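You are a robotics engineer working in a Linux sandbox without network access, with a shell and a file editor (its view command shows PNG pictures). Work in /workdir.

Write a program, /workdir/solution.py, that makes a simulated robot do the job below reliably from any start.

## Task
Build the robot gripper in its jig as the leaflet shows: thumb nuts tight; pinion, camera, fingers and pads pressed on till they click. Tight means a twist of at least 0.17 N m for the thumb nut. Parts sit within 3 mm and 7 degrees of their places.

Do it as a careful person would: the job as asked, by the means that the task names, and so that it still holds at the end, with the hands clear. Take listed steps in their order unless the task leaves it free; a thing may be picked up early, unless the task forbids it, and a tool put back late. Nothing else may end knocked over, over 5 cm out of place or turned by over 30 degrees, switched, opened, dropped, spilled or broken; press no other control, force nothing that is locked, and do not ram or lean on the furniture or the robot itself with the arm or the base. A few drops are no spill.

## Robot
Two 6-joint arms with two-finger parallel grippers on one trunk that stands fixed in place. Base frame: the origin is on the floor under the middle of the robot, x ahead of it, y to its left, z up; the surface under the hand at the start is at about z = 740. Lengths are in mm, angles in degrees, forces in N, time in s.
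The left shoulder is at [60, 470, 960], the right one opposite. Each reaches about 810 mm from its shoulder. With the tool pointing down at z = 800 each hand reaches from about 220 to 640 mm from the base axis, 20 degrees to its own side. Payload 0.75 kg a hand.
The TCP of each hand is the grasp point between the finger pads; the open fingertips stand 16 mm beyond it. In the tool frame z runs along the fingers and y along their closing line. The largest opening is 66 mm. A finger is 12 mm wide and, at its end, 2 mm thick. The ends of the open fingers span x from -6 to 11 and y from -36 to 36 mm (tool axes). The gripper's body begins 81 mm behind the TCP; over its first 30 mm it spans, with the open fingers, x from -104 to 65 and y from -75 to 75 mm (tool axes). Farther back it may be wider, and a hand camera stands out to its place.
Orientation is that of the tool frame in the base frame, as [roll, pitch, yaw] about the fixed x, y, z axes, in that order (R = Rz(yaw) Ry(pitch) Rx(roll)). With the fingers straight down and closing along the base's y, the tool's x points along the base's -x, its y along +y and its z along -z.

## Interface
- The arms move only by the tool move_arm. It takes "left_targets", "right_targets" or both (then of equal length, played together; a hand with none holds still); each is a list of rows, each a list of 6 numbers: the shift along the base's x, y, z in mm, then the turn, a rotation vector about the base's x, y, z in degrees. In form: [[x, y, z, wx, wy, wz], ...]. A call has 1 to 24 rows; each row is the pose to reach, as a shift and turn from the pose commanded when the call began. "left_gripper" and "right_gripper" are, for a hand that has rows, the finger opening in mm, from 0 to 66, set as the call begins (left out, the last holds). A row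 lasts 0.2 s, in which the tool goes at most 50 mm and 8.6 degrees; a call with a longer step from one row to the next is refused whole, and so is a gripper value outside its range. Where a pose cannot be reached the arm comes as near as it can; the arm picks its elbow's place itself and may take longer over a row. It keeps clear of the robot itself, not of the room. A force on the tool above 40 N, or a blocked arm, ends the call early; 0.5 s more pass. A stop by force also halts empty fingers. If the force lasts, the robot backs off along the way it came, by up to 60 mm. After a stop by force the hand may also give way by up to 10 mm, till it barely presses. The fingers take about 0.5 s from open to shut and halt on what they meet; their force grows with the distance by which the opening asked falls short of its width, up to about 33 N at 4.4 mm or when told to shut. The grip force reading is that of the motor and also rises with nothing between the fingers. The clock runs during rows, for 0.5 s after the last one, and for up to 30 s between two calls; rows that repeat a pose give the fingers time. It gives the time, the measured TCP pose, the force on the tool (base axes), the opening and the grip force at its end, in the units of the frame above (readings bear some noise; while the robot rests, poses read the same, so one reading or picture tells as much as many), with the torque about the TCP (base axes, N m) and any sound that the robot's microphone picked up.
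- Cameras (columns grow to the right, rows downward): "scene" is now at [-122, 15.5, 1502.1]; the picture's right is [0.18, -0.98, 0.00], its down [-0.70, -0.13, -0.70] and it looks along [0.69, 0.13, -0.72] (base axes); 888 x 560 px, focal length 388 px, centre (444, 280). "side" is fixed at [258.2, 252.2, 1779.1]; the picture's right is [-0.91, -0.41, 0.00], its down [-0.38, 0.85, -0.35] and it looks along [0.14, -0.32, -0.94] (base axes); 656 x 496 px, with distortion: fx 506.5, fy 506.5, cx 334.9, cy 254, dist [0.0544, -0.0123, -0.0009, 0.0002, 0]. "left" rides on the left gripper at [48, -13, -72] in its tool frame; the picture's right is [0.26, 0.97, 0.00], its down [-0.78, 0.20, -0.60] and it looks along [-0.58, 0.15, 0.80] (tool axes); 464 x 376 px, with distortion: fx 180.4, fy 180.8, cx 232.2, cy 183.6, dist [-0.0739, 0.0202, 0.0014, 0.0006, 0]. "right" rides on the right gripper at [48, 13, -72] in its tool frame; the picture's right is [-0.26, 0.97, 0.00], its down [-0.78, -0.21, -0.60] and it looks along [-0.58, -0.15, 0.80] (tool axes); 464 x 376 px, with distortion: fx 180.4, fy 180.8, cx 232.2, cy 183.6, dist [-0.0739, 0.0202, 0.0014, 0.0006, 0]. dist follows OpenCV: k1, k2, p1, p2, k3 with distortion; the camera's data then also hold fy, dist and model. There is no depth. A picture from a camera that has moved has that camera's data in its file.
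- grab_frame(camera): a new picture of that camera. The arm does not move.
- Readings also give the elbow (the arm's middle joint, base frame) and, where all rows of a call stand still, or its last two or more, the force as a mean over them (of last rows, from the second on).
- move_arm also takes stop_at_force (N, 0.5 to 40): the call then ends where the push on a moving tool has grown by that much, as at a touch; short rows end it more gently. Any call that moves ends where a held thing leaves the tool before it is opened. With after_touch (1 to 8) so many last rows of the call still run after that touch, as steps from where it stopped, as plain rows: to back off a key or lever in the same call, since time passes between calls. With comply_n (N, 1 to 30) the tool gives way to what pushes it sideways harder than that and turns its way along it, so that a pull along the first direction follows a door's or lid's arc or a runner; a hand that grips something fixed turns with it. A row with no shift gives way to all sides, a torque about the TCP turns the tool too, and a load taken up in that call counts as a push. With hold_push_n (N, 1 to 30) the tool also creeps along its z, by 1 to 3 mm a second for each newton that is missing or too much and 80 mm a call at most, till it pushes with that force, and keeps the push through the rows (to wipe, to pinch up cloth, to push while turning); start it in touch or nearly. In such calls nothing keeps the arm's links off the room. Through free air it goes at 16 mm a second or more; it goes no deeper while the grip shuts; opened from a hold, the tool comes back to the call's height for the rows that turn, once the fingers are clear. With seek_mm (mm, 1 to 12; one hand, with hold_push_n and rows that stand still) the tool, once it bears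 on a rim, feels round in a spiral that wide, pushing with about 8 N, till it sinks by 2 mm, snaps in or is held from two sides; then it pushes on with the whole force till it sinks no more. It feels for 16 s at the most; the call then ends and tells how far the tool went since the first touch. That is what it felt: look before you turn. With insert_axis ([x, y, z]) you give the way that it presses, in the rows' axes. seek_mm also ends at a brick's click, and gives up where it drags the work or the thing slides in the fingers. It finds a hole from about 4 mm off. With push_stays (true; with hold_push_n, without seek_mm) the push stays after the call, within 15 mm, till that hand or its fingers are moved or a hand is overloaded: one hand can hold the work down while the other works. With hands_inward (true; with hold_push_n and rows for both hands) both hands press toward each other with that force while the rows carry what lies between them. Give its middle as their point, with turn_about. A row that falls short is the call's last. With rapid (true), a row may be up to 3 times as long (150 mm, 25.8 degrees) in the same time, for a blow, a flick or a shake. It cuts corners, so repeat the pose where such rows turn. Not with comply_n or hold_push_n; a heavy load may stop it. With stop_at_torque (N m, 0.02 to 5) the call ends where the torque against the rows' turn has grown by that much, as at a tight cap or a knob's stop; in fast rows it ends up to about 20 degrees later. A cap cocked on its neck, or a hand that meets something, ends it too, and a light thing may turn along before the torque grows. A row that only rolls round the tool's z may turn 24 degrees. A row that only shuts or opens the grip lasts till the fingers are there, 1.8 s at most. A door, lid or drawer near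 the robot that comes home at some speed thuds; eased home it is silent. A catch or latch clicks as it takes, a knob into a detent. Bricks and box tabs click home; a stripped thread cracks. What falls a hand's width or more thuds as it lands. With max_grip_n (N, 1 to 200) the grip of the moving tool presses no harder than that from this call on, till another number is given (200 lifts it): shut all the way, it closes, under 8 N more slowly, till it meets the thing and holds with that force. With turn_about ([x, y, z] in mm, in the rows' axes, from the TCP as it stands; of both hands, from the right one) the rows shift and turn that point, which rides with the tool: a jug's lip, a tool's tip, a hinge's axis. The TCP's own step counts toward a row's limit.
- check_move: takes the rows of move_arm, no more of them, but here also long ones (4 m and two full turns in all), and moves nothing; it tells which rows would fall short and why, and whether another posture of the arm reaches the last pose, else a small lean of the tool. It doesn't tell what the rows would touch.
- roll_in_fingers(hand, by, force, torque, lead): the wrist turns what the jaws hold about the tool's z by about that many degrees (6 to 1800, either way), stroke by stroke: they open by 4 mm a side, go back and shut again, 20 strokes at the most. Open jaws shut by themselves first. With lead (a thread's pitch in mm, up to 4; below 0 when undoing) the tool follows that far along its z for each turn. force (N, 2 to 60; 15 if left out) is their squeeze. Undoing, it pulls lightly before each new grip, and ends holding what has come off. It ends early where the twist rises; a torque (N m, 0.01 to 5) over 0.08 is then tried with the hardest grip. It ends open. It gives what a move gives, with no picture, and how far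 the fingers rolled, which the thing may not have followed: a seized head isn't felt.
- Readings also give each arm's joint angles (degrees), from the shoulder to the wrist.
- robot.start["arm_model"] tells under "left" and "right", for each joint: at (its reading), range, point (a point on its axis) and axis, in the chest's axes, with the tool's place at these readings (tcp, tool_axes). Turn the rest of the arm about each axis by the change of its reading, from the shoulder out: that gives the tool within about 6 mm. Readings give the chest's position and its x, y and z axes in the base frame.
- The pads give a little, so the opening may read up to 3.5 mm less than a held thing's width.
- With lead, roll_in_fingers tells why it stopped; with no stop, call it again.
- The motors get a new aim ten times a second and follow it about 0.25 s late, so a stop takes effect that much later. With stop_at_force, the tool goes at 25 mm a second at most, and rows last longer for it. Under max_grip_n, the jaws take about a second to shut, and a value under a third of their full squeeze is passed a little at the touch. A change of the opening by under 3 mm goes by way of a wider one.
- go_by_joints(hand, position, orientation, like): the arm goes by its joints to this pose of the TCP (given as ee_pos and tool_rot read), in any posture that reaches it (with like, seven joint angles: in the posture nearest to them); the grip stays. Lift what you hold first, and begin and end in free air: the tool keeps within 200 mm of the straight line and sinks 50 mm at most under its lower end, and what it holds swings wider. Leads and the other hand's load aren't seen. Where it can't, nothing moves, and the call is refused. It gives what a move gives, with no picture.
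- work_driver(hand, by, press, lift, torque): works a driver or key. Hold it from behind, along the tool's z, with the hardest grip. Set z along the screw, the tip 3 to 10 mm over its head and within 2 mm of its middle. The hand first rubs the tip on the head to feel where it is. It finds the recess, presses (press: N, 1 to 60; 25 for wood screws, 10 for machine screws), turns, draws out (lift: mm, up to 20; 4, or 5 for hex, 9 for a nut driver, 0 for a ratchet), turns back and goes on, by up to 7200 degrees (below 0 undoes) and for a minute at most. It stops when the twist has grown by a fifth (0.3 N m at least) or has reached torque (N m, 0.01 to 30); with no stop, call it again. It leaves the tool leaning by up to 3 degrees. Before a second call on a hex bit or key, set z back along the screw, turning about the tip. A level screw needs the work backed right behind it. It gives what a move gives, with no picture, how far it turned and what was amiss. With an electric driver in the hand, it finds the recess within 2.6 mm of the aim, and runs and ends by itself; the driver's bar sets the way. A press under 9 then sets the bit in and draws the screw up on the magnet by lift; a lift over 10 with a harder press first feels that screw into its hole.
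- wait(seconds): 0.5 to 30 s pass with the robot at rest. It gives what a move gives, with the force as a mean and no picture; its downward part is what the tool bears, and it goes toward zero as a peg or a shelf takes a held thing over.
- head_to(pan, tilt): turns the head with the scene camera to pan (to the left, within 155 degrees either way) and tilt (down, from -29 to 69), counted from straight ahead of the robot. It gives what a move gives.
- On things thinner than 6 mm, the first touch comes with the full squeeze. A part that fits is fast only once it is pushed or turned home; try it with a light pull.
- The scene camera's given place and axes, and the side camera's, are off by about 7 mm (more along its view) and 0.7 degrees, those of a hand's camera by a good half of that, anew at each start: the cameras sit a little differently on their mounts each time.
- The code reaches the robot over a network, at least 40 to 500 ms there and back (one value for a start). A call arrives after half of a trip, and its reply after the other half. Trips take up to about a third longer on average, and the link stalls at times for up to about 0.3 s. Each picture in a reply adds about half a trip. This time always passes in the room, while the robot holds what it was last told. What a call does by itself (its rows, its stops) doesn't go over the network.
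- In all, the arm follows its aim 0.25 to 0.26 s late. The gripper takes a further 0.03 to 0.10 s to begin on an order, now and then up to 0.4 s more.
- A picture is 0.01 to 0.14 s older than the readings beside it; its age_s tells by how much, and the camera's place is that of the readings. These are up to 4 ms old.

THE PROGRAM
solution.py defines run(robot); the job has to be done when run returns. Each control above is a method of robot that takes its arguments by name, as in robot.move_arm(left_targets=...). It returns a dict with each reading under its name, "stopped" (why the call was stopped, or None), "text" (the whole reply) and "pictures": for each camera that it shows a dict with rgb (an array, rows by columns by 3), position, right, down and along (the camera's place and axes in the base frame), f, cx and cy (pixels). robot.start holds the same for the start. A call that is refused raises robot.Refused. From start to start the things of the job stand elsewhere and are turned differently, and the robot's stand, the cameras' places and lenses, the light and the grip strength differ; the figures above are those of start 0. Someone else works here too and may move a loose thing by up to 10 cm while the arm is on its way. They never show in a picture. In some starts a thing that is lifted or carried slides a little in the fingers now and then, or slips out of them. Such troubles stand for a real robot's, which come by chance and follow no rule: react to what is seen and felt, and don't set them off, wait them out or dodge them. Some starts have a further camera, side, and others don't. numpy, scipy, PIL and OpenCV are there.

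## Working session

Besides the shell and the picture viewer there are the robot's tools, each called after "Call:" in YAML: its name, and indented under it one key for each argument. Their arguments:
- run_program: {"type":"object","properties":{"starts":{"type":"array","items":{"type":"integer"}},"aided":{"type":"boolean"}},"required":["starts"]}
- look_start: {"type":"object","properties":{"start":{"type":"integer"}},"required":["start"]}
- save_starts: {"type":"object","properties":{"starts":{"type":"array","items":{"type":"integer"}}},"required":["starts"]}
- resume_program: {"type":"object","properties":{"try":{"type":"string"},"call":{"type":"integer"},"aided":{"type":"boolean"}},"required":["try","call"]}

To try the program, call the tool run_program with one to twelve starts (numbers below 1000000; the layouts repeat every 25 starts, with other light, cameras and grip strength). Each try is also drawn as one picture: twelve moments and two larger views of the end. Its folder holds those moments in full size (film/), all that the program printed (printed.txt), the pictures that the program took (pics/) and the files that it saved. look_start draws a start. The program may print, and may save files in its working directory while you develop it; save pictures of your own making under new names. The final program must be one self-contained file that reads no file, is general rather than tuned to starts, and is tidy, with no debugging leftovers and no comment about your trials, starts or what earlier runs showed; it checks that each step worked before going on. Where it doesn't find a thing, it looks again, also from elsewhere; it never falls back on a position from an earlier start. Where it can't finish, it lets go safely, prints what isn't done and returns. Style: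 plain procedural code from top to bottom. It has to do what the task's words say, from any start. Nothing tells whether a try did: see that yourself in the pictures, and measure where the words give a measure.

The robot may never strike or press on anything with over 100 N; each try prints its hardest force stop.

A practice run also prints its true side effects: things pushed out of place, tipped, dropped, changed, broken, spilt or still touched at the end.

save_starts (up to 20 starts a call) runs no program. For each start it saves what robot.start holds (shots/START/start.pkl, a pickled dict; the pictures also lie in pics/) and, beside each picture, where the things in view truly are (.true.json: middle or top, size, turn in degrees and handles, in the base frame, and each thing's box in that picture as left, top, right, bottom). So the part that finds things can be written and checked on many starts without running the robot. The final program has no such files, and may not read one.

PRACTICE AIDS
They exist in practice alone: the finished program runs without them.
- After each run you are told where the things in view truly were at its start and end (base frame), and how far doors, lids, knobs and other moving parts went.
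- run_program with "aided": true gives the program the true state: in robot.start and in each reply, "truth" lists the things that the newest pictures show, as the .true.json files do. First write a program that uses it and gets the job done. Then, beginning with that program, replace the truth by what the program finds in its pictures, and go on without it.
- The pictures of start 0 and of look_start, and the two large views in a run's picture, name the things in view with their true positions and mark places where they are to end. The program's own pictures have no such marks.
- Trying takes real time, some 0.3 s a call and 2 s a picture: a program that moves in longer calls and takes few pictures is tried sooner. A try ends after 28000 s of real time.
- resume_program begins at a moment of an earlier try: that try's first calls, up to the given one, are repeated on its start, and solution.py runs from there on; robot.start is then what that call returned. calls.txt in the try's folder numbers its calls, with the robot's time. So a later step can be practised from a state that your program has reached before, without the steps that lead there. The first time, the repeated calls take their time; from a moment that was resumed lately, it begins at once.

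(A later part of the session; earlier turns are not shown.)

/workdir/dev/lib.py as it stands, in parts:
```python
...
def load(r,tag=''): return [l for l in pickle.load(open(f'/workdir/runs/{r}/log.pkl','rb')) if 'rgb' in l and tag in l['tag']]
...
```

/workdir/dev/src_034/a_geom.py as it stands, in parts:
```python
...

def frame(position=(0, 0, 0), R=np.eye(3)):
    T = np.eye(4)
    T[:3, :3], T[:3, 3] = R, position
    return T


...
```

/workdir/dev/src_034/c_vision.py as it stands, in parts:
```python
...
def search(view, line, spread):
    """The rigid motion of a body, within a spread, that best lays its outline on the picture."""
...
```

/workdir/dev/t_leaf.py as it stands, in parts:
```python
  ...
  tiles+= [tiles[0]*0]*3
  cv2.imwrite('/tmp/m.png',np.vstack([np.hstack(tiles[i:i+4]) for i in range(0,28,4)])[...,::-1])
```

Call:
run_program:
  starts: [103,106,107,108,110,111,112,113,116,119,121,122]
  aided: false

```text
start 103: the program ran to its end; ended at 3496 s after 1646 calls; force stops 0; side effects: none; picture: runs/034_start103/film.png
truly, at the start (base frame, mm): servo motor middle [457.0, 165.0, 767.0], turned -108.0 degrees; motor controller middle [414.0, 297.0, 760.0], turned -72.0 degrees; battery pack middle [364.0, 380.0, 760.0], turned -89.0 degrees; guide deck middle [529.0, 329.0, 751.0], turned -79.0 degrees; slotted cover middle [637.0, 339.0, 748.0], turned -101.0 degrees; orange rack bar middle [393.0, -81.0, 757.0], turned -79.0 degrees; steel roller middle [466.0, -57.0, 745.0], turned -83.0 degrees; cover spacer middle [403.0, -252.0, 746.0], turned -50.0 degrees; blue rack bar middle [464.0, -224.0, 757.0], turned -86.0 degrees; steel roller middle [504.0, -155.0, 745.0], turned -77.0 degrees; cover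 spacer middle [516.0, -345.0, 746.0], turned -58.0 degrees; brass pinion middle [541.0, 471.0, 745.0], turned -97.0 degrees; thumb nut middle [604.0, -151.0, 751.0], turned -69.0 degrees; thumb nut middle [556.0, -211.0, 751.0], turned -91.0 degrees; palm camera middle [668.0, -86.0, 749.0], turned -94.0 degrees; orange finger middle [608.0, -279.0, 770.0], turned -87.0 degrees
truly, at the end (base frame, mm): servo motor middle [555.0, 44.0, 779.0], turned -90.0 degrees; motor controller middle [555.0, 1.0, 772.0], turned 90.0 degrees; battery pack middle [555.0, 85.0, 772.0], turned 89.0 degrees; guide deck middle [555.0, 35.0, 795.0], turned -90.0 degrees; slotted cover middle [554.0, 35.0, 816.0], turned -90.0 degrees; orange rack bar middle [559.0, 25.0, 813.0], turned -89.0 degrees; steel roller middle [578.0, 35.0, 801.0], turned -36.0 degrees; cover spacer middle [555.0, -38.0, 802.0], turned -105.0 degrees; blue rack bar middle [549.0, 45.0, 813.0], turned 90.0 degrees; steel roller middle [531.0, 35.0, 801.0], turned -127.0 degrees; cover spacer middle [555.0, 106.0, 802.0], turned -41.0 degrees; brass pinion middle [555.0, 34.0, 802.0], turned 171.0 degrees; thumb nut middle [555.0, -38.0, 827.0], turned -31.0 degrees; thumb nut middle [555.0, 106.0, 827.0], turned -43.0 degrees; palm camera middle [554.0, 35.0, 826.0], turned -94.0 degrees; orange finger middle [554.0, -3.0, 847.0], turned -89.0 degrees
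A thumb nut is tight at 0.26 N m.
A thumb nut is tight at 0.34 N m.
The gripper is built.

start 106: the program ran to its end; ended at 3305 s after 1810 calls; force stops 0; side effects: none; picture: runs/034_start106/film.png
truly, at the start (base frame, mm): servo motor middle [367.0, 150.0, 767.0], turned -127.0 degrees; motor controller middle [407.0, 230.0, 760.0], turned -123.0 degrees; battery pack middle [538.0, 413.0, 760.0], turned -67.0 degrees; guide deck middle [532.0, 278.0, 751.0], turned -78.0 degrees; slotted cover middle [683.0, 324.0, 748.0], turned -103.0 degrees; orange rack bar middle [336.0, -130.0, 757.0], turned -59.0 degrees; steel roller middle [405.0, -88.0, 745.0], turned -109.0 degrees; cover spacer middle [409.0, -201.0, 746.0], turned -81.0 degrees; blue rack bar middle [354.0, -262.0, 757.0], turned -84.0 degrees; steel roller middle [641.0, -128.0, 745.0], turned -69.0 degrees; cover spacer middle [403.0, -256.0, 746.0], turned -91.0 degrees; brass pinion middle [590.0, 416.0, 745.0], turned -73.0 degrees; thumb nut middle [585.0, -142.0, 751.0], turned -75.0 degrees; thumb nut middle [569.0, -209.0, 751.0], turned -77.0 degrees; palm camera middle [658.0, -63.0, 749.0], turned -74.0 degrees; orange finger middle [552.0, -265.0, 770.0], turned -100.0 degrees
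truly, at the end (base frame, mm): motor controller middle [554.0, 1.0, 772.0], turned 90.0 degrees; battery pack middle [555.0, 86.0, 772.0], turned 90.0 degrees; guide deck middle [555.0, 35.0, 795.0], turned -90.0 degrees; slotted cover middle [554.0, 35.0, 816.0], turned -90.0 degrees; orange rack bar middle [560.0, 25.0, 813.0], turned -91.0 degrees; steel roller middle [578.0, 35.0, 801.0], turned -37.0 degrees; cover spacer middle [554.0, 107.0, 802.0], turned 34.0 degrees; blue rack bar middle [550.0, 45.0, 813.0], turned 89.0 degrees; steel roller middle [531.0, 35.0, 801.0], turned -34.0 degrees; cover spacer middle [554.0, -37.0, 802.0], turned -159.0 degrees; brass pinion middle [555.0, 35.0, 802.0], turned -142.0 degrees; thumb nut middle [554.0, 108.0, 827.0], turned -40.0 degrees; thumb nut middle [554.0, -36.0, 827.0], turned -104.0 degrees; palm camera middle [554.0, 35.0, 826.0], turned -56.0 degrees; orange finger middle [555.0, -3.0, 847.0], turned -91.0 degrees; blue finger middle [555.0, 73.0, 847.0], turned 89.0 degrees
Mishap: the blue rack is not where it was.
Mishap: the roller did not find its place.
A thumb nut is tight at 0.28 N m.
A thumb nut is tight at 0.27 N m.
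The gripper is built.

start 107: the program ran to its end; ended at 3184 s after 1821 calls; force stops 0; side effects: none; picture: runs/034_start107/film.png
truly, at the start (base frame, mm): servo motor middle [398.0, 206.0, 767.0], turned -92.0 degrees; motor controller middle [449.0, 206.0, 760.0], turned -81.0 degrees; battery pack middle [328.0, 325.0, 760.0], turned -103.0 degrees; guide deck middle [522.0, 271.0, 751.0], turned -86.0 degrees; slotted cover middle [633.0, 348.0, 748.0], turned -87.0 degrees; orange rack bar middle [384.0, -180.0, 757.0], turned -67.0 degrees; steel roller middle [405.0, -20.0, 745.0], turned -58.0 degrees; cover spacer middle [383.0, -261.0, 746.0], turned -50.0 degrees; blue rack bar middle [435.0, -323.0, 757.0], turned -95.0 degrees; steel roller middle [431.0, -129.0, 745.0], turned -83.0 degrees; cover spacer middle [605.0, -357.0, 746.0], turned -67.0 degrees; brass pinion middle [388.0, 379.0, 745.0], turned -94.0 degrees; thumb nut middle [611.0, -107.0, 751.0], turned -73.0 degrees; thumb nut middle [559.0, -194.0, 751.0], turned -86.0 degrees; palm camera middle [622.0, -155.0, 749.0], turned -99.0 degrees; orange finger middle [480.0, -209.0, 770.0], turned -82.0 degrees
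truly, at the end (base frame, mm): servo motor middle [555.0, 45.0, 779.0], turned -90.0 degrees; motor controller middle [555.0, 2.0, 772.0], turned -90.0 degrees; battery pack middle [556.0, 86.0, 772.0], turned 90.0 degrees; guide deck middle [555.0, 36.0, 795.0], turned -90.0 degrees; slotted cover middle [555.0, 36.0, 816.0], turned -90.0 degrees; orange rack bar middle [560.0, 24.0, 813.0], turned -90.0 degrees; steel roller middle [579.0, 36.0, 801.0], turned -79.0 degrees; cover spacer middle [555.0, 107.0, 802.0], turned 70.0 degrees; blue rack bar middle [550.0, 46.0, 813.0], turned 90.0 degrees; steel roller middle [532.0, 36.0, 801.0], turned 22.0 degrees; cover spacer middle [555.0, -37.0, 802.0], turned -73.0 degrees; brass pinion middle [555.0, 35.0, 802.0], turned 147.0 degrees; thumb nut middle [555.0, -37.0, 827.0], turned -64.0 degrees; thumb nut middle [555.0, 107.0, 827.0], turned -106.0 degrees; palm camera middle [555.0, 36.0, 826.0], turned -50.0 degrees; orange finger middle [555.0, -4.0, 847.0], turned -90.0 degrees
Mishap: the roller did not find its place.
A thumb nut is tight at 0.32 N m.
A thumb nut is tight at 0.31 N m.
The gripper is built.

start 108: the program ran to its end; ended at 4445 s after 2452 calls; force stops 0; side effects: none; picture: runs/034_start108/film.png
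truly, at the start (base frame, mm): servo motor middle [411.0, 139.0, 767.0], turned -90.0 degrees; motor controller middle [428.0, 221.0, 760.0], turned -115.0 degrees; battery pack middle [467.0, 306.0, 760.0], turned -76.0 degrees; guide deck middle [550.0, 195.0, 751.0], turned -96.0 degrees; slotted cover middle [643.0, 200.0, 748.0], turned -95.0 degrees; orange rack bar middle [350.0, -155.0, 757.0], turned -79.0 degrees; steel roller middle [459.0, -142.0, 745.0], turned -117.0 degrees; cover spacer middle [480.0, -395.0, 746.0], turned -62.0 degrees; blue rack bar middle [328.0, -370.0, 757.0], turned -74.0 degrees; steel roller middle [416.0, -220.0, 745.0], turned -55.0 degrees; cover spacer middle [488.0, -337.0, 746.0], turned -109.0 degrees; brass pinion middle [513.0, 331.0, 745.0], turned -106.0 degrees; thumb nut middle [657.0, -188.0, 751.0], turned -97.0 degrees; thumb nut middle [599.0, -310.0, 751.0], turned -102.0 degrees; palm camera middle [659.0, -131.0, 749.0], turned -106.0 degrees; orange finger middle [589.0, -384.0, 770.0], turned -57.0 degrees
truly, at the end (base frame, mm): servo motor middle [554.0, -56.0, 779.0], turned -91.0 degrees; motor controller middle [555.0, -100.0, 772.0], turned 90.0 degrees; battery pack middle [555.0, -16.0, 772.0], turned -90.0 degrees; guide deck middle [554.0, -66.0, 795.0], turned -90.0 degrees; slotted cover middle [555.0, -65.0, 816.0], turned -90.0 degrees; orange rack bar middle [559.0, -76.0, 813.0], turned -90.0 degrees; steel roller middle [531.0, -66.0, 801.0], turned -162.0 degrees; cover spacer middle [555.0, -137.0, 802.0], turned -109.0 degrees; blue rack bar middle [550.0, -56.0, 813.0], turned 90.0 degrees; steel roller middle [578.0, -66.0, 801.0], turned -141.0 degrees; cover spacer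 middle [554.0, 7.0, 802.0], turned -156.0 degrees; brass pinion middle [554.0, -66.0, 802.0], turned -75.0 degrees; thumb nut middle [555.0, -138.0, 827.0], turned -52.0 degrees; thumb nut middle [554.0, 6.0, 827.0], turned -4.0 degrees; palm camera middle [555.0, -65.0, 826.0], turned -83.0 degrees; orange finger middle [554.0, -104.0, 848.0], turned -91.0 degrees
Mishap: the roller did not find its place.
A thumb nut is tight at 0.41 N m.
A thumb nut is tight at 0.32 N m.
Mishap: the blue finger did not find its place.
The gripper is built.

start 110: the program ran to its end; ended at 2847 s after 1651 calls; force stops 0; side effects: none; picture: runs/034_start110/film.png
truly, at the start (base frame, mm): servo motor middle [361.0, 200.0, 767.0], turned -90.0 degrees; motor controller middle [436.0, 226.0, 760.0], turned -76.0 degrees; battery pack middle [375.0, 314.0, 760.0], turned -65.0 degrees; guide deck middle [521.0, 301.0, 751.0], turned -82.0 degrees; slotted cover middle [639.0, 356.0, 748.0], turned -85.0 degrees; orange rack bar middle [412.0, -52.0, 757.0], turned -74.0 degrees; steel roller middle [432.0, -117.0, 745.0], turned -55.0 degrees; cover spacer middle [444.0, -159.0, 746.0], turned -66.0 degrees; blue rack bar middle [400.0, -293.0, 757.0], turned -113.0 degrees; steel roller middle [484.0, -147.0, 745.0], turned -52.0 degrees; cover spacer middle [454.0, -208.0, 746.0], turned -125.0 degrees; brass pinion middle [446.0, 341.0, 745.0], turned -65.0 degrees; thumb nut middle [565.0, -133.0, 751.0], turned -101.0 degrees; thumb nut middle [609.0, -115.0, 751.0], turned -100.0 degrees; palm camera middle [663.0, -77.0, 749.0], turned -101.0 degrees; orange finger middle [585.0, -278.0, 770.0], turned -58.0 degrees
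truly, at the end (base frame, mm): servo motor middle [555.0, 44.0, 779.0], turned -90.0 degrees; motor controller middle [555.0, 0.0, 772.0], turned -90.0 degrees; battery pack middle [555.0, 84.0, 772.0], turned 90.0 degrees; guide deck middle [555.0, 34.0, 795.0], turned -90.0 degrees; slotted cover middle [555.0, 34.0, 816.0], turned -90.0 degrees; orange rack bar middle [560.0, 25.0, 813.0], turned -89.0 degrees; steel roller middle [579.0, 34.0, 801.0], turned -3.0 degrees; cover spacer middle [555.0, 107.0, 802.0], turned 3.0 degrees; blue rack bar middle [550.0, 44.0, 813.0], turned 91.0 degrees; steel roller middle [532.0, 34.0, 801.0], turned -39.0 degrees; cover spacer middle [555.0, -37.0, 802.0], turned -162.0 degrees; brass pinion middle [555.0, 34.0, 802.0], turned -146.0 degrees; thumb nut middle [555.0, 107.0, 827.0], turned -116.0 degrees; thumb nut middle [555.0, -37.0, 827.0], turned -80.0 degrees; palm camera middle [555.0, 34.0, 826.0], turned -79.0 degrees; orange finger middle [556.0, -3.0, 847.0], turned -88.0 degrees
A thumb nut is tight at 0.35 N m.
A thumb nut is tight at 0.28 N m.
The gripper is built.

start 111: the program ran to its end; ended at 3043 s after 1682 calls; force stops 0; side effects: none; picture: runs/034_start111/film.png
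truly, at the start (base frame, mm): servo motor middle [394.0, 24.0, 767.0], turned -57.0 degrees; motor controller middle [344.0, 149.0, 760.0], turned -70.0 degrees; battery pack middle [398.0, 278.0, 760.0], turned -70.0 degrees; guide deck middle [542.0, 247.0, 751.0], turned -108.0 degrees; slotted cover middle [649.0, 219.0, 748.0], turned -95.0 degrees; orange rack bar middle [357.0, -242.0, 757.0], turned -93.0 degrees; steel roller middle [474.0, -238.0, 745.0], turned -87.0 degrees; cover spacer middle [439.0, -376.0, 746.0], turned -102.0 degrees; blue rack bar middle [420.0, -245.0, 757.0], turned -81.0 degrees; steel roller middle [435.0, -157.0, 745.0], turned -68.0 degrees; cover spacer middle [630.0, -441.0, 746.0], turned -98.0 degrees; brass pinion middle [411.0, 382.0, 745.0], turned -68.0 degrees; thumb nut middle [663.0, -116.0, 751.0], turned -64.0 degrees; thumb nut middle [664.0, -184.0, 751.0], turned -71.0 degrees; palm camera middle [692.0, -232.0, 749.0], turned -75.0 degrees; orange finger middle [587.0, -277.0, 770.0], turned -103.0 degrees
truly, at the end (base frame, mm): servo motor middle [556.0, -55.0, 779.0], turned -90.0 degrees; motor controller middle [555.0, -99.0, 772.0], turned -90.0 degrees; battery pack middle [556.0, -14.0, 772.0], turned -90.0 degrees; guide deck middle [556.0, -65.0, 795.0], turned -90.0 degrees; slotted cover middle [555.0, -65.0, 816.0], turned -90.0 degrees; orange rack bar middle [561.0, -74.0, 813.0], turned -91.0 degrees; steel roller middle [533.0, -65.0, 801.0], turned -159.0 degrees; cover spacer middle [556.0, 7.0, 802.0], turned -140.0 degrees; blue rack bar middle [552.0, -55.0, 813.0], turned 90.0 degrees; steel roller middle [579.0, -65.0, 801.0], turned -156.0 degrees; cover spacer middle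 [555.0, -137.0, 802.0], turned -138.0 degrees; brass pinion middle [555.0, -65.0, 802.0], turned -76.0 degrees; thumb nut middle [556.0, 7.0, 827.0], turned -88.0 degrees; thumb nut middle [555.0, -137.0, 827.0], turned -58.0 degrees; palm camera middle [555.0, -65.0, 826.0], turned -64.0 degrees; orange finger middle [556.0, -102.0, 847.0], turned -90.0 degrees
A thumb nut is tight at 0.31 N m.
A thumb nut is tight at 0.24 N m.
The gripper is built.

start 112: the program ran to its end; ended at 1621 s after 914 calls; force stops 0; side effects: none; picture: runs/034_start112/film.png
truly, at the start (base frame, mm): servo motor middle [367.0, 169.0, 767.0], turned -93.0 degrees; motor controller middle [447.0, 317.0, 760.0], turned -61.0 degrees; battery pack middle [330.0, 282.0, 760.0], turned -127.0 degrees; guide deck middle [520.0, 299.0, 751.0], turned -95.0 degrees; slotted cover middle [630.0, 329.0, 748.0], turned -82.0 degrees; orange rack bar middle [323.0, -93.0, 757.0], turned -70.0 degrees; steel roller middle [436.0, -90.0, 745.0], turned -97.0 degrees; cover spacer middle [496.0, -233.0, 746.0], turned -122.0 degrees; blue rack bar middle [451.0, -243.0, 757.0], turned -90.0 degrees; steel roller middle [532.0, -109.0, 745.0], turned -94.0 degrees; cover spacer middle [391.0, -180.0, 746.0], turned -63.0 degrees; brass pinion middle [364.0, 396.0, 745.0], turned -108.0 degrees; thumb nut middle [456.0, -21.0, 751.0], turned -126.0 degrees; thumb nut middle [607.0, -222.0, 751.0], turned -100.0 degrees; palm camera middle [609.0, -160.0, 749.0], turned -87.0 degrees; orange finger middle [558.0, -234.0, 770.0], turned -111.0 degrees
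truly, at the end (base frame, mm): servo motor middle [555.0, 45.0, 779.0], turned -90.0 degrees; motor controller middle [555.0, 1.0, 772.0], turned 90.0 degrees; battery pack middle [555.0, 86.0, 772.0], turned 90.0 degrees; guide deck middle [555.0, 35.0, 795.0], turned -90.0 degrees; slotted cover middle [719.0, 10.0, 748.0], turned -86.0 degrees; orange rack bar middle [559.0, 23.0, 813.0], turned -91.0 degrees; steel roller middle [531.0, 35.0, 801.0], turned -36.0 degrees; cover spacer middle [556.0, -37.0, 802.0], turned -151.0 degrees; blue rack bar middle [550.0, 45.0, 813.0], turned 90.0 degrees; steel roller middle [579.0, 35.0, 801.0], turned -14.0 degrees; cover spacer middle [555.0, 107.0, 802.0], turned -27.0 degrees; brass pinion middle [555.0, 35.0, 802.0], turned 156.0 degrees; thumb nut middle [456.0, -21.0, 751.0], turned -126.0 degrees; thumb nut middle [607.0, -222.0, 751.0], turned -100.0 degrees; palm camera middle [609.0, -160.0, 749.0], turned -87.0 degrees; orange finger middle [558.0, -234.0, 770.0], turned -111.0 degrees
Mishap: the cover slipped out.
Mishap: no grip brings the cover to its place.
Mishap: no grip brings the cover to its place.
Mishap: no grip brings the cover to its place.
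Mishap: no grip brings the cover to its place.
Mishap: no grip brings the cover to its place.
Mishap: no grip brings the cover to its place.
Mishap: no grip brings the cover to its place.
Mishap: no grip brings the cover to its place.
Mishap: no grip brings the cover to its place.
Mishap: no grip brings the cover to its place.
Mishap: no grip brings the cover to its place.
Stopped: no grip brings the cover to its place. Not done: cover, palm camera, thumb nut, thumb nut, blue finger, orange finger, blue pad, orange pad

start 113: the program ran to its end; ended at 3138 s after 1766 calls; force stops 0; side effects: none; picture: runs/034_start113/film.png
truly, at the start (base frame, mm): servo motor middle [428.0, 115.0, 767.0], turned -81.0 degrees; motor controller middle [415.0, 275.0, 760.0], turned -60.0 degrees; battery pack middle [339.0, 363.0, 760.0], turned -74.0 degrees; guide deck middle [573.0, 291.0, 751.0], turned -121.0 degrees; slotted cover middle [701.0, 315.0, 748.0], turned -93.0 degrees; orange rack bar middle [423.0, -163.0, 757.0], turned -106.0 degrees; steel roller middle [431.0, -94.0, 745.0], turned -55.0 degrees; cover spacer middle [627.0, -281.0, 746.0], turned -117.0 degrees; blue rack bar middle [390.0, -289.0, 757.0], turned -104.0 degrees; steel roller middle [469.0, -69.0, 745.0], turned -84.0 degrees; cover spacer middle [453.0, -299.0, 746.0], turned -112.0 degrees; brass pinion middle [442.0, 468.0, 745.0], turned -61.0 degrees; thumb nut middle [582.0, -120.0, 751.0], turned -92.0 degrees; thumb nut middle [573.0, -185.0, 751.0], turned -75.0 degrees; palm camera middle [660.0, -119.0, 749.0], turned -96.0 degrees; orange finger middle [568.0, -274.0, 770.0], turned -84.0 degrees
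truly, at the end (base frame, mm): servo motor middle [555.0, 45.0, 779.0], turned -90.0 degrees; motor controller middle [554.0, 0.0, 772.0], turned -90.0 degrees; battery pack middle [555.0, 86.0, 772.0], turned 89.0 degrees; guide deck middle [555.0, 35.0, 795.0], turned 90.0 degrees; slotted cover middle [555.0, 36.0, 816.0], turned -91.0 degrees; orange rack bar middle [559.0, 24.0, 813.0], turned -91.0 degrees; steel roller middle [531.0, 35.0, 801.0], turned 5.0 degrees; cover spacer middle [554.0, -37.0, 802.0], turned -150.0 degrees; blue rack bar middle [551.0, 44.0, 813.0], turned 90.0 degrees; steel roller middle [579.0, 34.0, 801.0], turned -54.0 degrees; cover spacer middle [555.0, 107.0, 802.0], turned -56.0 degrees; brass pinion middle [555.0, 35.0, 802.0], turned -141.0 degrees; thumb nut middle [555.0, 107.0, 827.0], turned -145.0 degrees; thumb nut middle [554.0, -37.0, 827.0], turned -37.0 degrees; palm camera middle [555.0, 36.0, 826.0], turned -68.0 degrees; orange finger middle [554.0, -4.0, 847.0], turned -90.0 degrees
A thumb nut is tight at 0.40 N m.
A thumb nut is tight at 0.32 N m.
The gripper is built.

start 116: the program ran to its end; ended at 2915 s after 1561 calls; force stops 0; side effects: none; picture: runs/034_start116/film.png
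truly, at the start (base frame, mm): servo motor middle [399.0, 164.0, 767.0], turned -82.0 degrees; motor controller middle [454.0, 343.0, 760.0], turned -59.0 degrees; battery pack middle [384.0, 385.0, 760.0], turned -77.0 degrees; guide deck middle [536.0, 351.0, 751.0], turned -88.0 degrees; slotted cover middle [628.0, 284.0, 748.0], turned -93.0 degrees; orange rack bar middle [362.0, -38.0, 757.0], turned -115.0 degrees; steel roller middle [417.0, -22.0, 745.0], turned -115.0 degrees; cover spacer middle [388.0, -171.0, 746.0], turned -88.0 degrees; blue rack bar middle [434.0, -248.0, 757.0], turned -110.0 degrees; steel roller middle [523.0, -118.0, 745.0], turned -83.0 degrees; cover spacer middle [511.0, -225.0, 746.0], turned -109.0 degrees; brass pinion middle [478.0, 457.0, 745.0], turned -94.0 degrees; thumb nut middle [567.0, -145.0, 751.0], turned -65.0 degrees; thumb nut middle [653.0, -71.0, 751.0], turned -75.0 degrees; palm camera middle [651.0, -150.0, 749.0], turned -80.0 degrees; orange finger middle [601.0, -283.0, 770.0], turned -117.0 degrees
truly, at the end (base frame, mm): servo motor middle [555.0, 45.0, 779.0], turned -90.0 degrees; motor controller middle [555.0, 1.0, 772.0], turned 90.0 degrees; battery pack middle [555.0, 85.0, 772.0], turned 90.0 degrees; guide deck middle [555.0, 35.0, 795.0], turned 90.0 degrees; slotted cover middle [555.0, 35.0, 816.0], turned -90.0 degrees; orange rack bar middle [560.0, 26.0, 813.0], turned -90.0 degrees; cover spacer middle [555.0, -37.0, 802.0], turned -149.0 degrees; blue rack bar middle [551.0, 45.0, 813.0], turned 91.0 degrees; steel roller middle [532.0, 35.0, 801.0], turned -52.0 degrees; cover spacer middle [555.0, 107.0, 802.0], turned -61.0 degrees; brass pinion middle [555.0, 35.0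, 802.0], turned -177.0 degrees; thumb nut middle [555.0, 106.0, 827.0], turned -12.0 degrees; thumb nut middle [555.0, -38.0, 827.0], turned -85.0 degrees; palm camera middle [555.0, 35.0, 826.0], turned -41.0 degrees; orange finger middle [555.0, -2.0, 847.0], turned -90.0 degrees; blue finger middle [555.0, 73.0, 847.0], turned 90.0 degrees
Mishap: the thumb nut is not where it was.
A thumb nut is tight at 0.28 N m.
A thumb nut is tight at 0.32 N m.
The gripper is built.

start 119: the program ran to its end; ended at 2831 s after 1678 calls; force stops 0; side effects: none; picture: runs/034_start119/film.png
truly, at the start (base frame, mm): servo motor middle [376.0, 205.0, 767.0], turned -108.0 degrees; motor controller middle [358.0, 294.0, 760.0], turned -118.0 degrees; battery pack middle [342.0, 373.0, 760.0], turned -127.0 degrees; guide deck middle [524.0, 287.0, 751.0], turned -91.0 degrees; slotted cover middle [624.0, 333.0, 748.0], turned -87.0 degrees; orange rack bar middle [366.0, -147.0, 757.0], turned -66.0 degrees; steel roller middle [460.0, -87.0, 745.0], turned -74.0 degrees; cover spacer middle [511.0, -155.0, 746.0], turned -96.0 degrees; blue rack bar middle [389.0, -281.0, 757.0], turned -96.0 degrees; steel roller middle [416.0, -174.0, 745.0], turned -56.0 degrees; cover spacer middle [479.0, -284.0, 746.0], turned -67.0 degrees; brass pinion middle [565.0, 505.0, 745.0], turned -87.0 degrees; thumb nut middle [599.0, -154.0, 751.0], turned -90.0 degrees; thumb nut middle [596.0, -205.0, 751.0], turned -84.0 degrees; palm camera middle [555.0, -129.0, 749.0], turned -109.0 degrees; orange finger middle [616.0, -246.0, 770.0], turned -84.0 degrees
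truly, at the end (base frame, mm): servo motor middle [555.0, 45.0, 779.0], turned -91.0 degrees; motor controller middle [554.0, 1.0, 772.0], turned 89.0 degrees; battery pack middle [555.0, 86.0, 772.0], turned 90.0 degrees; guide deck middle [555.0, 35.0, 795.0], turned -90.0 degrees; slotted cover middle [555.0, 35.0, 816.0], turned -90.0 degrees; orange rack bar middle [560.0, 25.0, 813.0], turned -89.0 degrees; steel roller middle [532.0, 35.0, 801.0], turned -24.0 degrees; cover spacer middle [556.0, 107.0, 802.0], turned -7.0 degrees; blue rack bar middle [550.0, 44.0, 813.0], turned 90.0 degrees; steel roller middle [578.0, 35.0, 801.0], turned 2.0 degrees; cover spacer middle [555.0, -37.0, 802.0], turned -107.0 degrees; brass pinion middle [555.0, 35.0, 802.0], turned -173.0 degrees; thumb nut middle [555.0, 107.0, 827.0], turned -100.0 degrees; thumb nut middle [555.0, -37.0, 827.0], turned -16.0 degrees; palm camera middle [555.0, 35.0, 826.0], turned -61.0 degrees; orange finger middle [556.0, -3.0, 847.0], turned -88.0 degrees
A thumb nut is tight at 0.42 N m.
A thumb nut is tight at 0.39 N m.
The gripper is built.

start 121: the program ran to its end; ended at 2801 s after 1642 calls; force stops 0; side effects: none; picture: runs/034_start121/film.png
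truly, at the start (base frame, mm): servo motor middle [459.0, 253.0, 767.0], turned -104.0 degrees; motor controller middle [343.0, 303.0, 760.0], turned -117.0 degrees; battery pack middle [402.0, 399.0, 760.0], turned -77.0 degrees; guide deck middle [538.0, 306.0, 751.0], turned -95.0 degrees; slotted cover middle [647.0, 322.0, 748.0], turned -108.0 degrees; orange rack bar middle [355.0, -108.0, 757.0], turned -83.0 degrees; steel roller middle [635.0, -170.0, 745.0], turned -66.0 degrees; cover spacer middle [475.0, -221.0, 746.0], turned -85.0 degrees; blue rack bar middle [352.0, -273.0, 757.0], turned -63.0 degrees; steel roller middle [527.0, -159.0, 745.0], turned -64.0 degrees; cover spacer middle [468.0, -183.0, 746.0], turned -58.0 degrees; brass pinion middle [505.0, 494.0, 745.0], turned -60.0 degrees; thumb nut middle [582.0, -142.0, 751.0], turned -58.0 degrees; thumb nut middle [573.0, -208.0, 751.0], turned -111.0 degrees; palm camera middle [650.0, -67.0, 749.0], turned -102.0 degrees; orange finger middle [565.0, -267.0, 770.0], turned -97.0 degrees
truly, at the end (base frame, mm): servo motor middle [556.0, 45.0, 779.0], turned -90.0 degrees; motor controller middle [555.0, 0.0, 772.0], turned 91.0 degrees; battery pack middle [556.0, 85.0, 772.0], turned 90.0 degrees; guide deck middle [556.0, 35.0, 795.0], turned -90.0 degrees; slotted cover middle [556.0, 35.0, 816.0], turned 90.0 degrees; orange rack bar middle [561.0, 25.0, 813.0], turned -89.0 degrees; steel roller middle [533.0, 35.0, 801.0], turned -37.0 degrees; cover spacer middle [556.0, 107.0, 802.0], turned -8.0 degrees; blue rack bar middle [552.0, 44.0, 813.0], turned 90.0 degrees; steel roller middle [579.0, 35.0, 801.0], turned -119.0 degrees; cover spacer middle [556.0, -37.0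, 802.0], turned -98.0 degrees; brass pinion middle [556.0, 35.0, 802.0], turned -151.0 degrees; thumb nut middle [556.0, 106.0, 827.0], turned -63.0 degrees; thumb nut middle [556.0, -38.0, 827.0], turned -69.0 degrees; palm camera middle [556.0, 35.0, 826.0], turned -105.0 degrees; orange finger middle [556.0, -3.0, 847.0], turned -88.0 degrees
A thumb nut is tight at 0.29 N m.
A thumb nut is tight at 0.30 N m.
The gripper is built.

start 122: the program ran to its end; ended at 3498 s after 1790 calls; force stops 0; side effects: none; picture: runs/034_start122/film.png
truly, at the start (base frame, mm): servo motor middle [458.0, 175.0, 767.0], turned -75.0 degrees; motor controller middle [521.0, 203.0, 760.0], turned -91.0 degrees; battery pack middle [416.0, 351.0, 760.0], turned -96.0 degrees; guide deck middle [542.0, 323.0, 751.0], turned -109.0 degrees; slotted cover middle [659.0, 352.0, 748.0], turned -99.0 degrees; orange rack bar middle [421.0, -73.0, 757.0], turned -125.0 degrees; steel roller middle [552.0, -125.0, 745.0], turned -109.0 degrees; cover spacer middle [501.0, -208.0, 746.0], turned -101.0 degrees; blue rack bar middle [410.0, -238.0, 757.0], turned -107.0 degrees; steel roller middle [462.0, -167.0, 745.0], turned -74.0 degrees; cover spacer middle [503.0, -255.0, 746.0], turned -114.0 degrees; brass pinion middle [420.0, 486.0, 745.0], turned -95.0 degrees; thumb nut middle [602.0, -145.0, 751.0], turned -86.0 degrees; thumb nut middle [588.0, -216.0, 751.0], turned -89.0 degrees; palm camera middle [664.0, -123.0, 749.0], turned -80.0 degrees; orange finger middle [620.0, -272.0, 770.0], turned -88.0 degrees
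truly, at the end (base frame, mm): servo motor middle [555.0, 45.0, 779.0], turned -90.0 degrees; motor controller middle [555.0, 1.0, 772.0], turned -90.0 degrees; battery pack middle [555.0, 86.0, 772.0], turned 90.0 degrees; guide deck middle [555.0, 35.0, 795.0], turned 90.0 degrees; slotted cover middle [555.0, 35.0, 816.0], turned 90.0 degrees; orange rack bar middle [560.0, 25.0, 813.0], turned -89.0 degrees; steel roller middle [579.0, 35.0, 801.0], turned -152.0 degrees; cover spacer middle [555.0, -37.0, 802.0], turned -140.0 degrees; blue rack bar middle [550.0, 45.0, 813.0], turned 90.0 degrees; steel roller middle [531.0, 35.0, 801.0], turned -135.0 degrees; cover spacer middle [555.0, 107.0, 802.0], turned -18.0 degrees; brass pinion middle [555.0, 35.0, 802.0], turned 155.0 degrees; thumb nut middle [555.0, -36.0, 827.0], turned -50.0 degrees; thumb nut middle [555.0, 108.0, 827.0], turned -90.0 degrees; palm camera middle [555.0, 35.0, 826.0], turned -60.0 degrees; orange finger middle [556.0, -3.0, 847.0], turned -89.0 degrees
A thumb nut is tight at 0.31 N m.
Mishap: the thumb nut is not on its stud.
A thumb nut is tight at 0.37 N m.
The gripper is built.
```

```bash
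cd /workdir; ls runs/034_start103 runs/034_start103/film; ls runs/034_start103/pics | tail -8; tail -12 runs/034_start103/calls.txt | cut -c1-250; cp solution.py dev/final_034.py
```

```text
runs/034_start103:
calls.txt
film
film.png
pics
printed.txt
solution.py

runs/034_start103/film:
00_0s.png
01_82s.png
02_139s.png
03_308s.png
04_594s.png
05_913s.png
06_1127s.png
07_1547s.png
08_2113s.png
09_2741s.png
10_3041s.png
11_3496s.png
980_right.json
980_right.png
984_left.json
984_left.png
986_left.json
986_left.png
997_left.json
997_left.png
1635 3464.7 s move_arm
1636 3465.2 s grab_frame
1637 3465.8 s grab_frame
1638 3468.5 s move_arm
1639 3474.2 s move_arm
1640 3475.3 s move_arm
1641 3477.9 s move_arm
1642 3478.3 s grab_frame
1643 3478.9 s grab_frame
1644 3485.7 s move_arm
1645 3490.6 s move_arm
1646 3495.9 s move_arm
```

View /workdir/runs/034_start112/film.png

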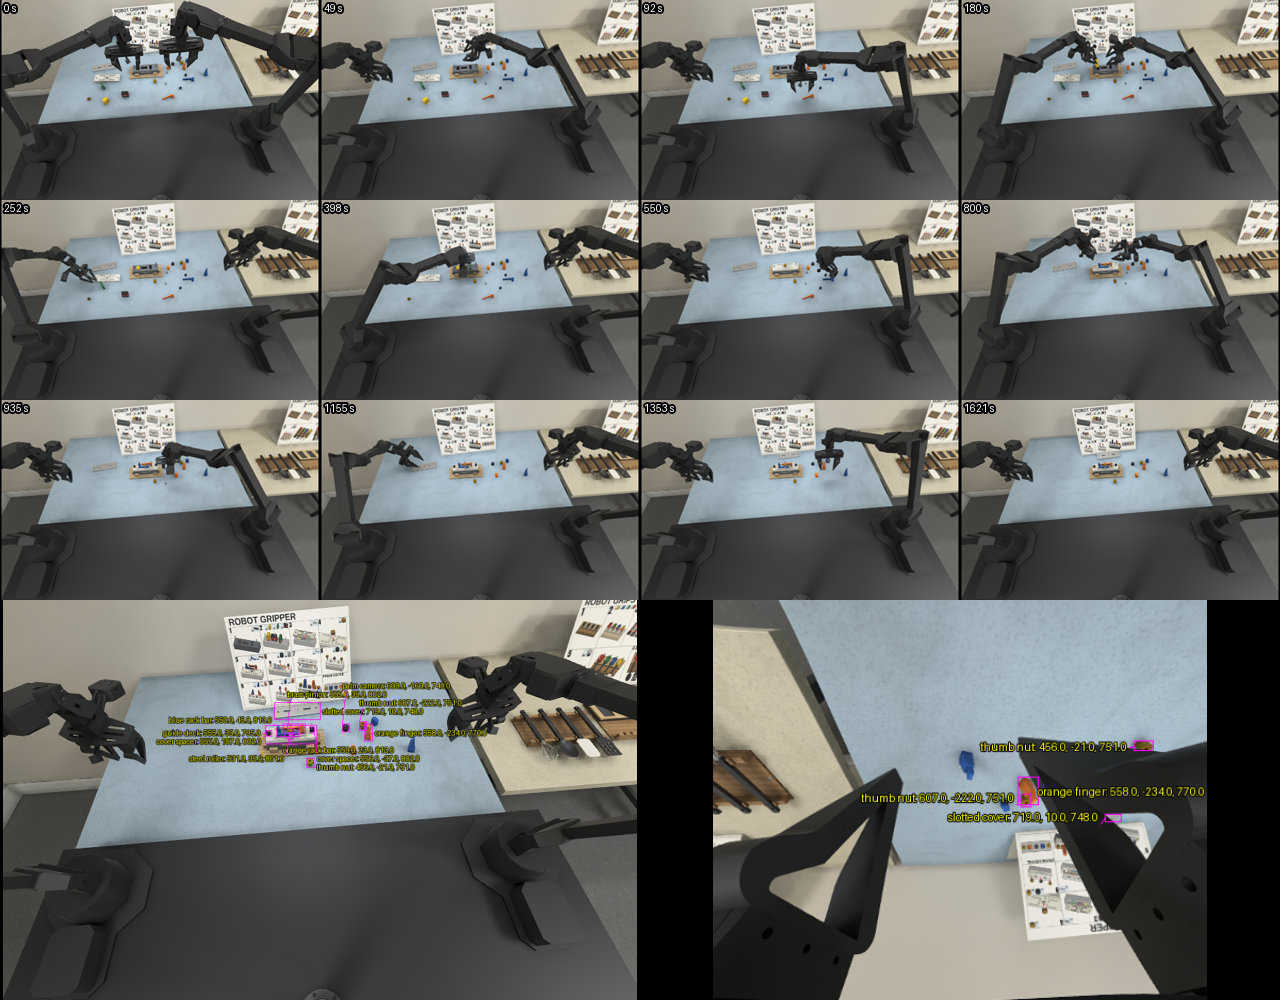

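```bash
cd /workdir && cat > dev/ends.py <<'E'
"""ends.py BATCH : the last hand pictures of each try, cropped about the build"""
import sys,glob,json,re,cv2,numpy as np
tiles=[]
for d in sorted(glob.glob(f'/workdir/runs/{sys.argv[1]}_start*')):
    P=sorted(glob.glob(d+'/pics/*.png'),key=lambda p:int(re.search(r'(\d+)_\w+\.png',p).group(1)))
    for p in P[-2:]:
        j=json.load(open(p[:-3]+'json'));im=cv2.imread(p)
        R=np.array([j['right'],j['down'],j['along']]);y=-65 if int(d.split('start')[1])%25 in eval(sys.argv[2]) else 35
        c=R@(np.array([555,y,835])-j['position']);u,v=c[:2]/c[2]*j['f']+[j['cx'],j['cy']];s=c[2]/j['f']*1.5
        t=cv2.warpAffine(im,np.array([[s,0,160-s*u],[0,s,130-s*v]]),(320,260),flags=cv2.INTER_CUBIC)
        cv2.putText(t,d.split('start')[1]+' '+p.split('/')[-1][:-4],(3,14),0,.45,(0,255,255),1);tiles.append(t)
while len(tiles)%6:tiles.append(0*tiles[0])
cv2.imwrite('/tmp/m.png',np.vstack([np.hstack(tiles[i:i+6]) for i in range(0,len(tiles),6)]))
E
python dev/ends.py 034 "(8,11)"; for d in runs/034_*; do echo $d $(ls $d/pics/*.png | wc -l) $(grep -c grab_frame $d/calls.txt); done
```

```text
runs/034_start103 457 453
runs/034_start106 521 517
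runs/034_start107 530 526
runs/034_start108 754 750
runs/034_start110 477 473
runs/034_start111 474 470
runs/034_start112 317 313
runs/034_start113 492 488
runs/034_start116 447 443
runs/034_start119 489 485
runs/034_start121 466 462
runs/034_start122 494 490
```

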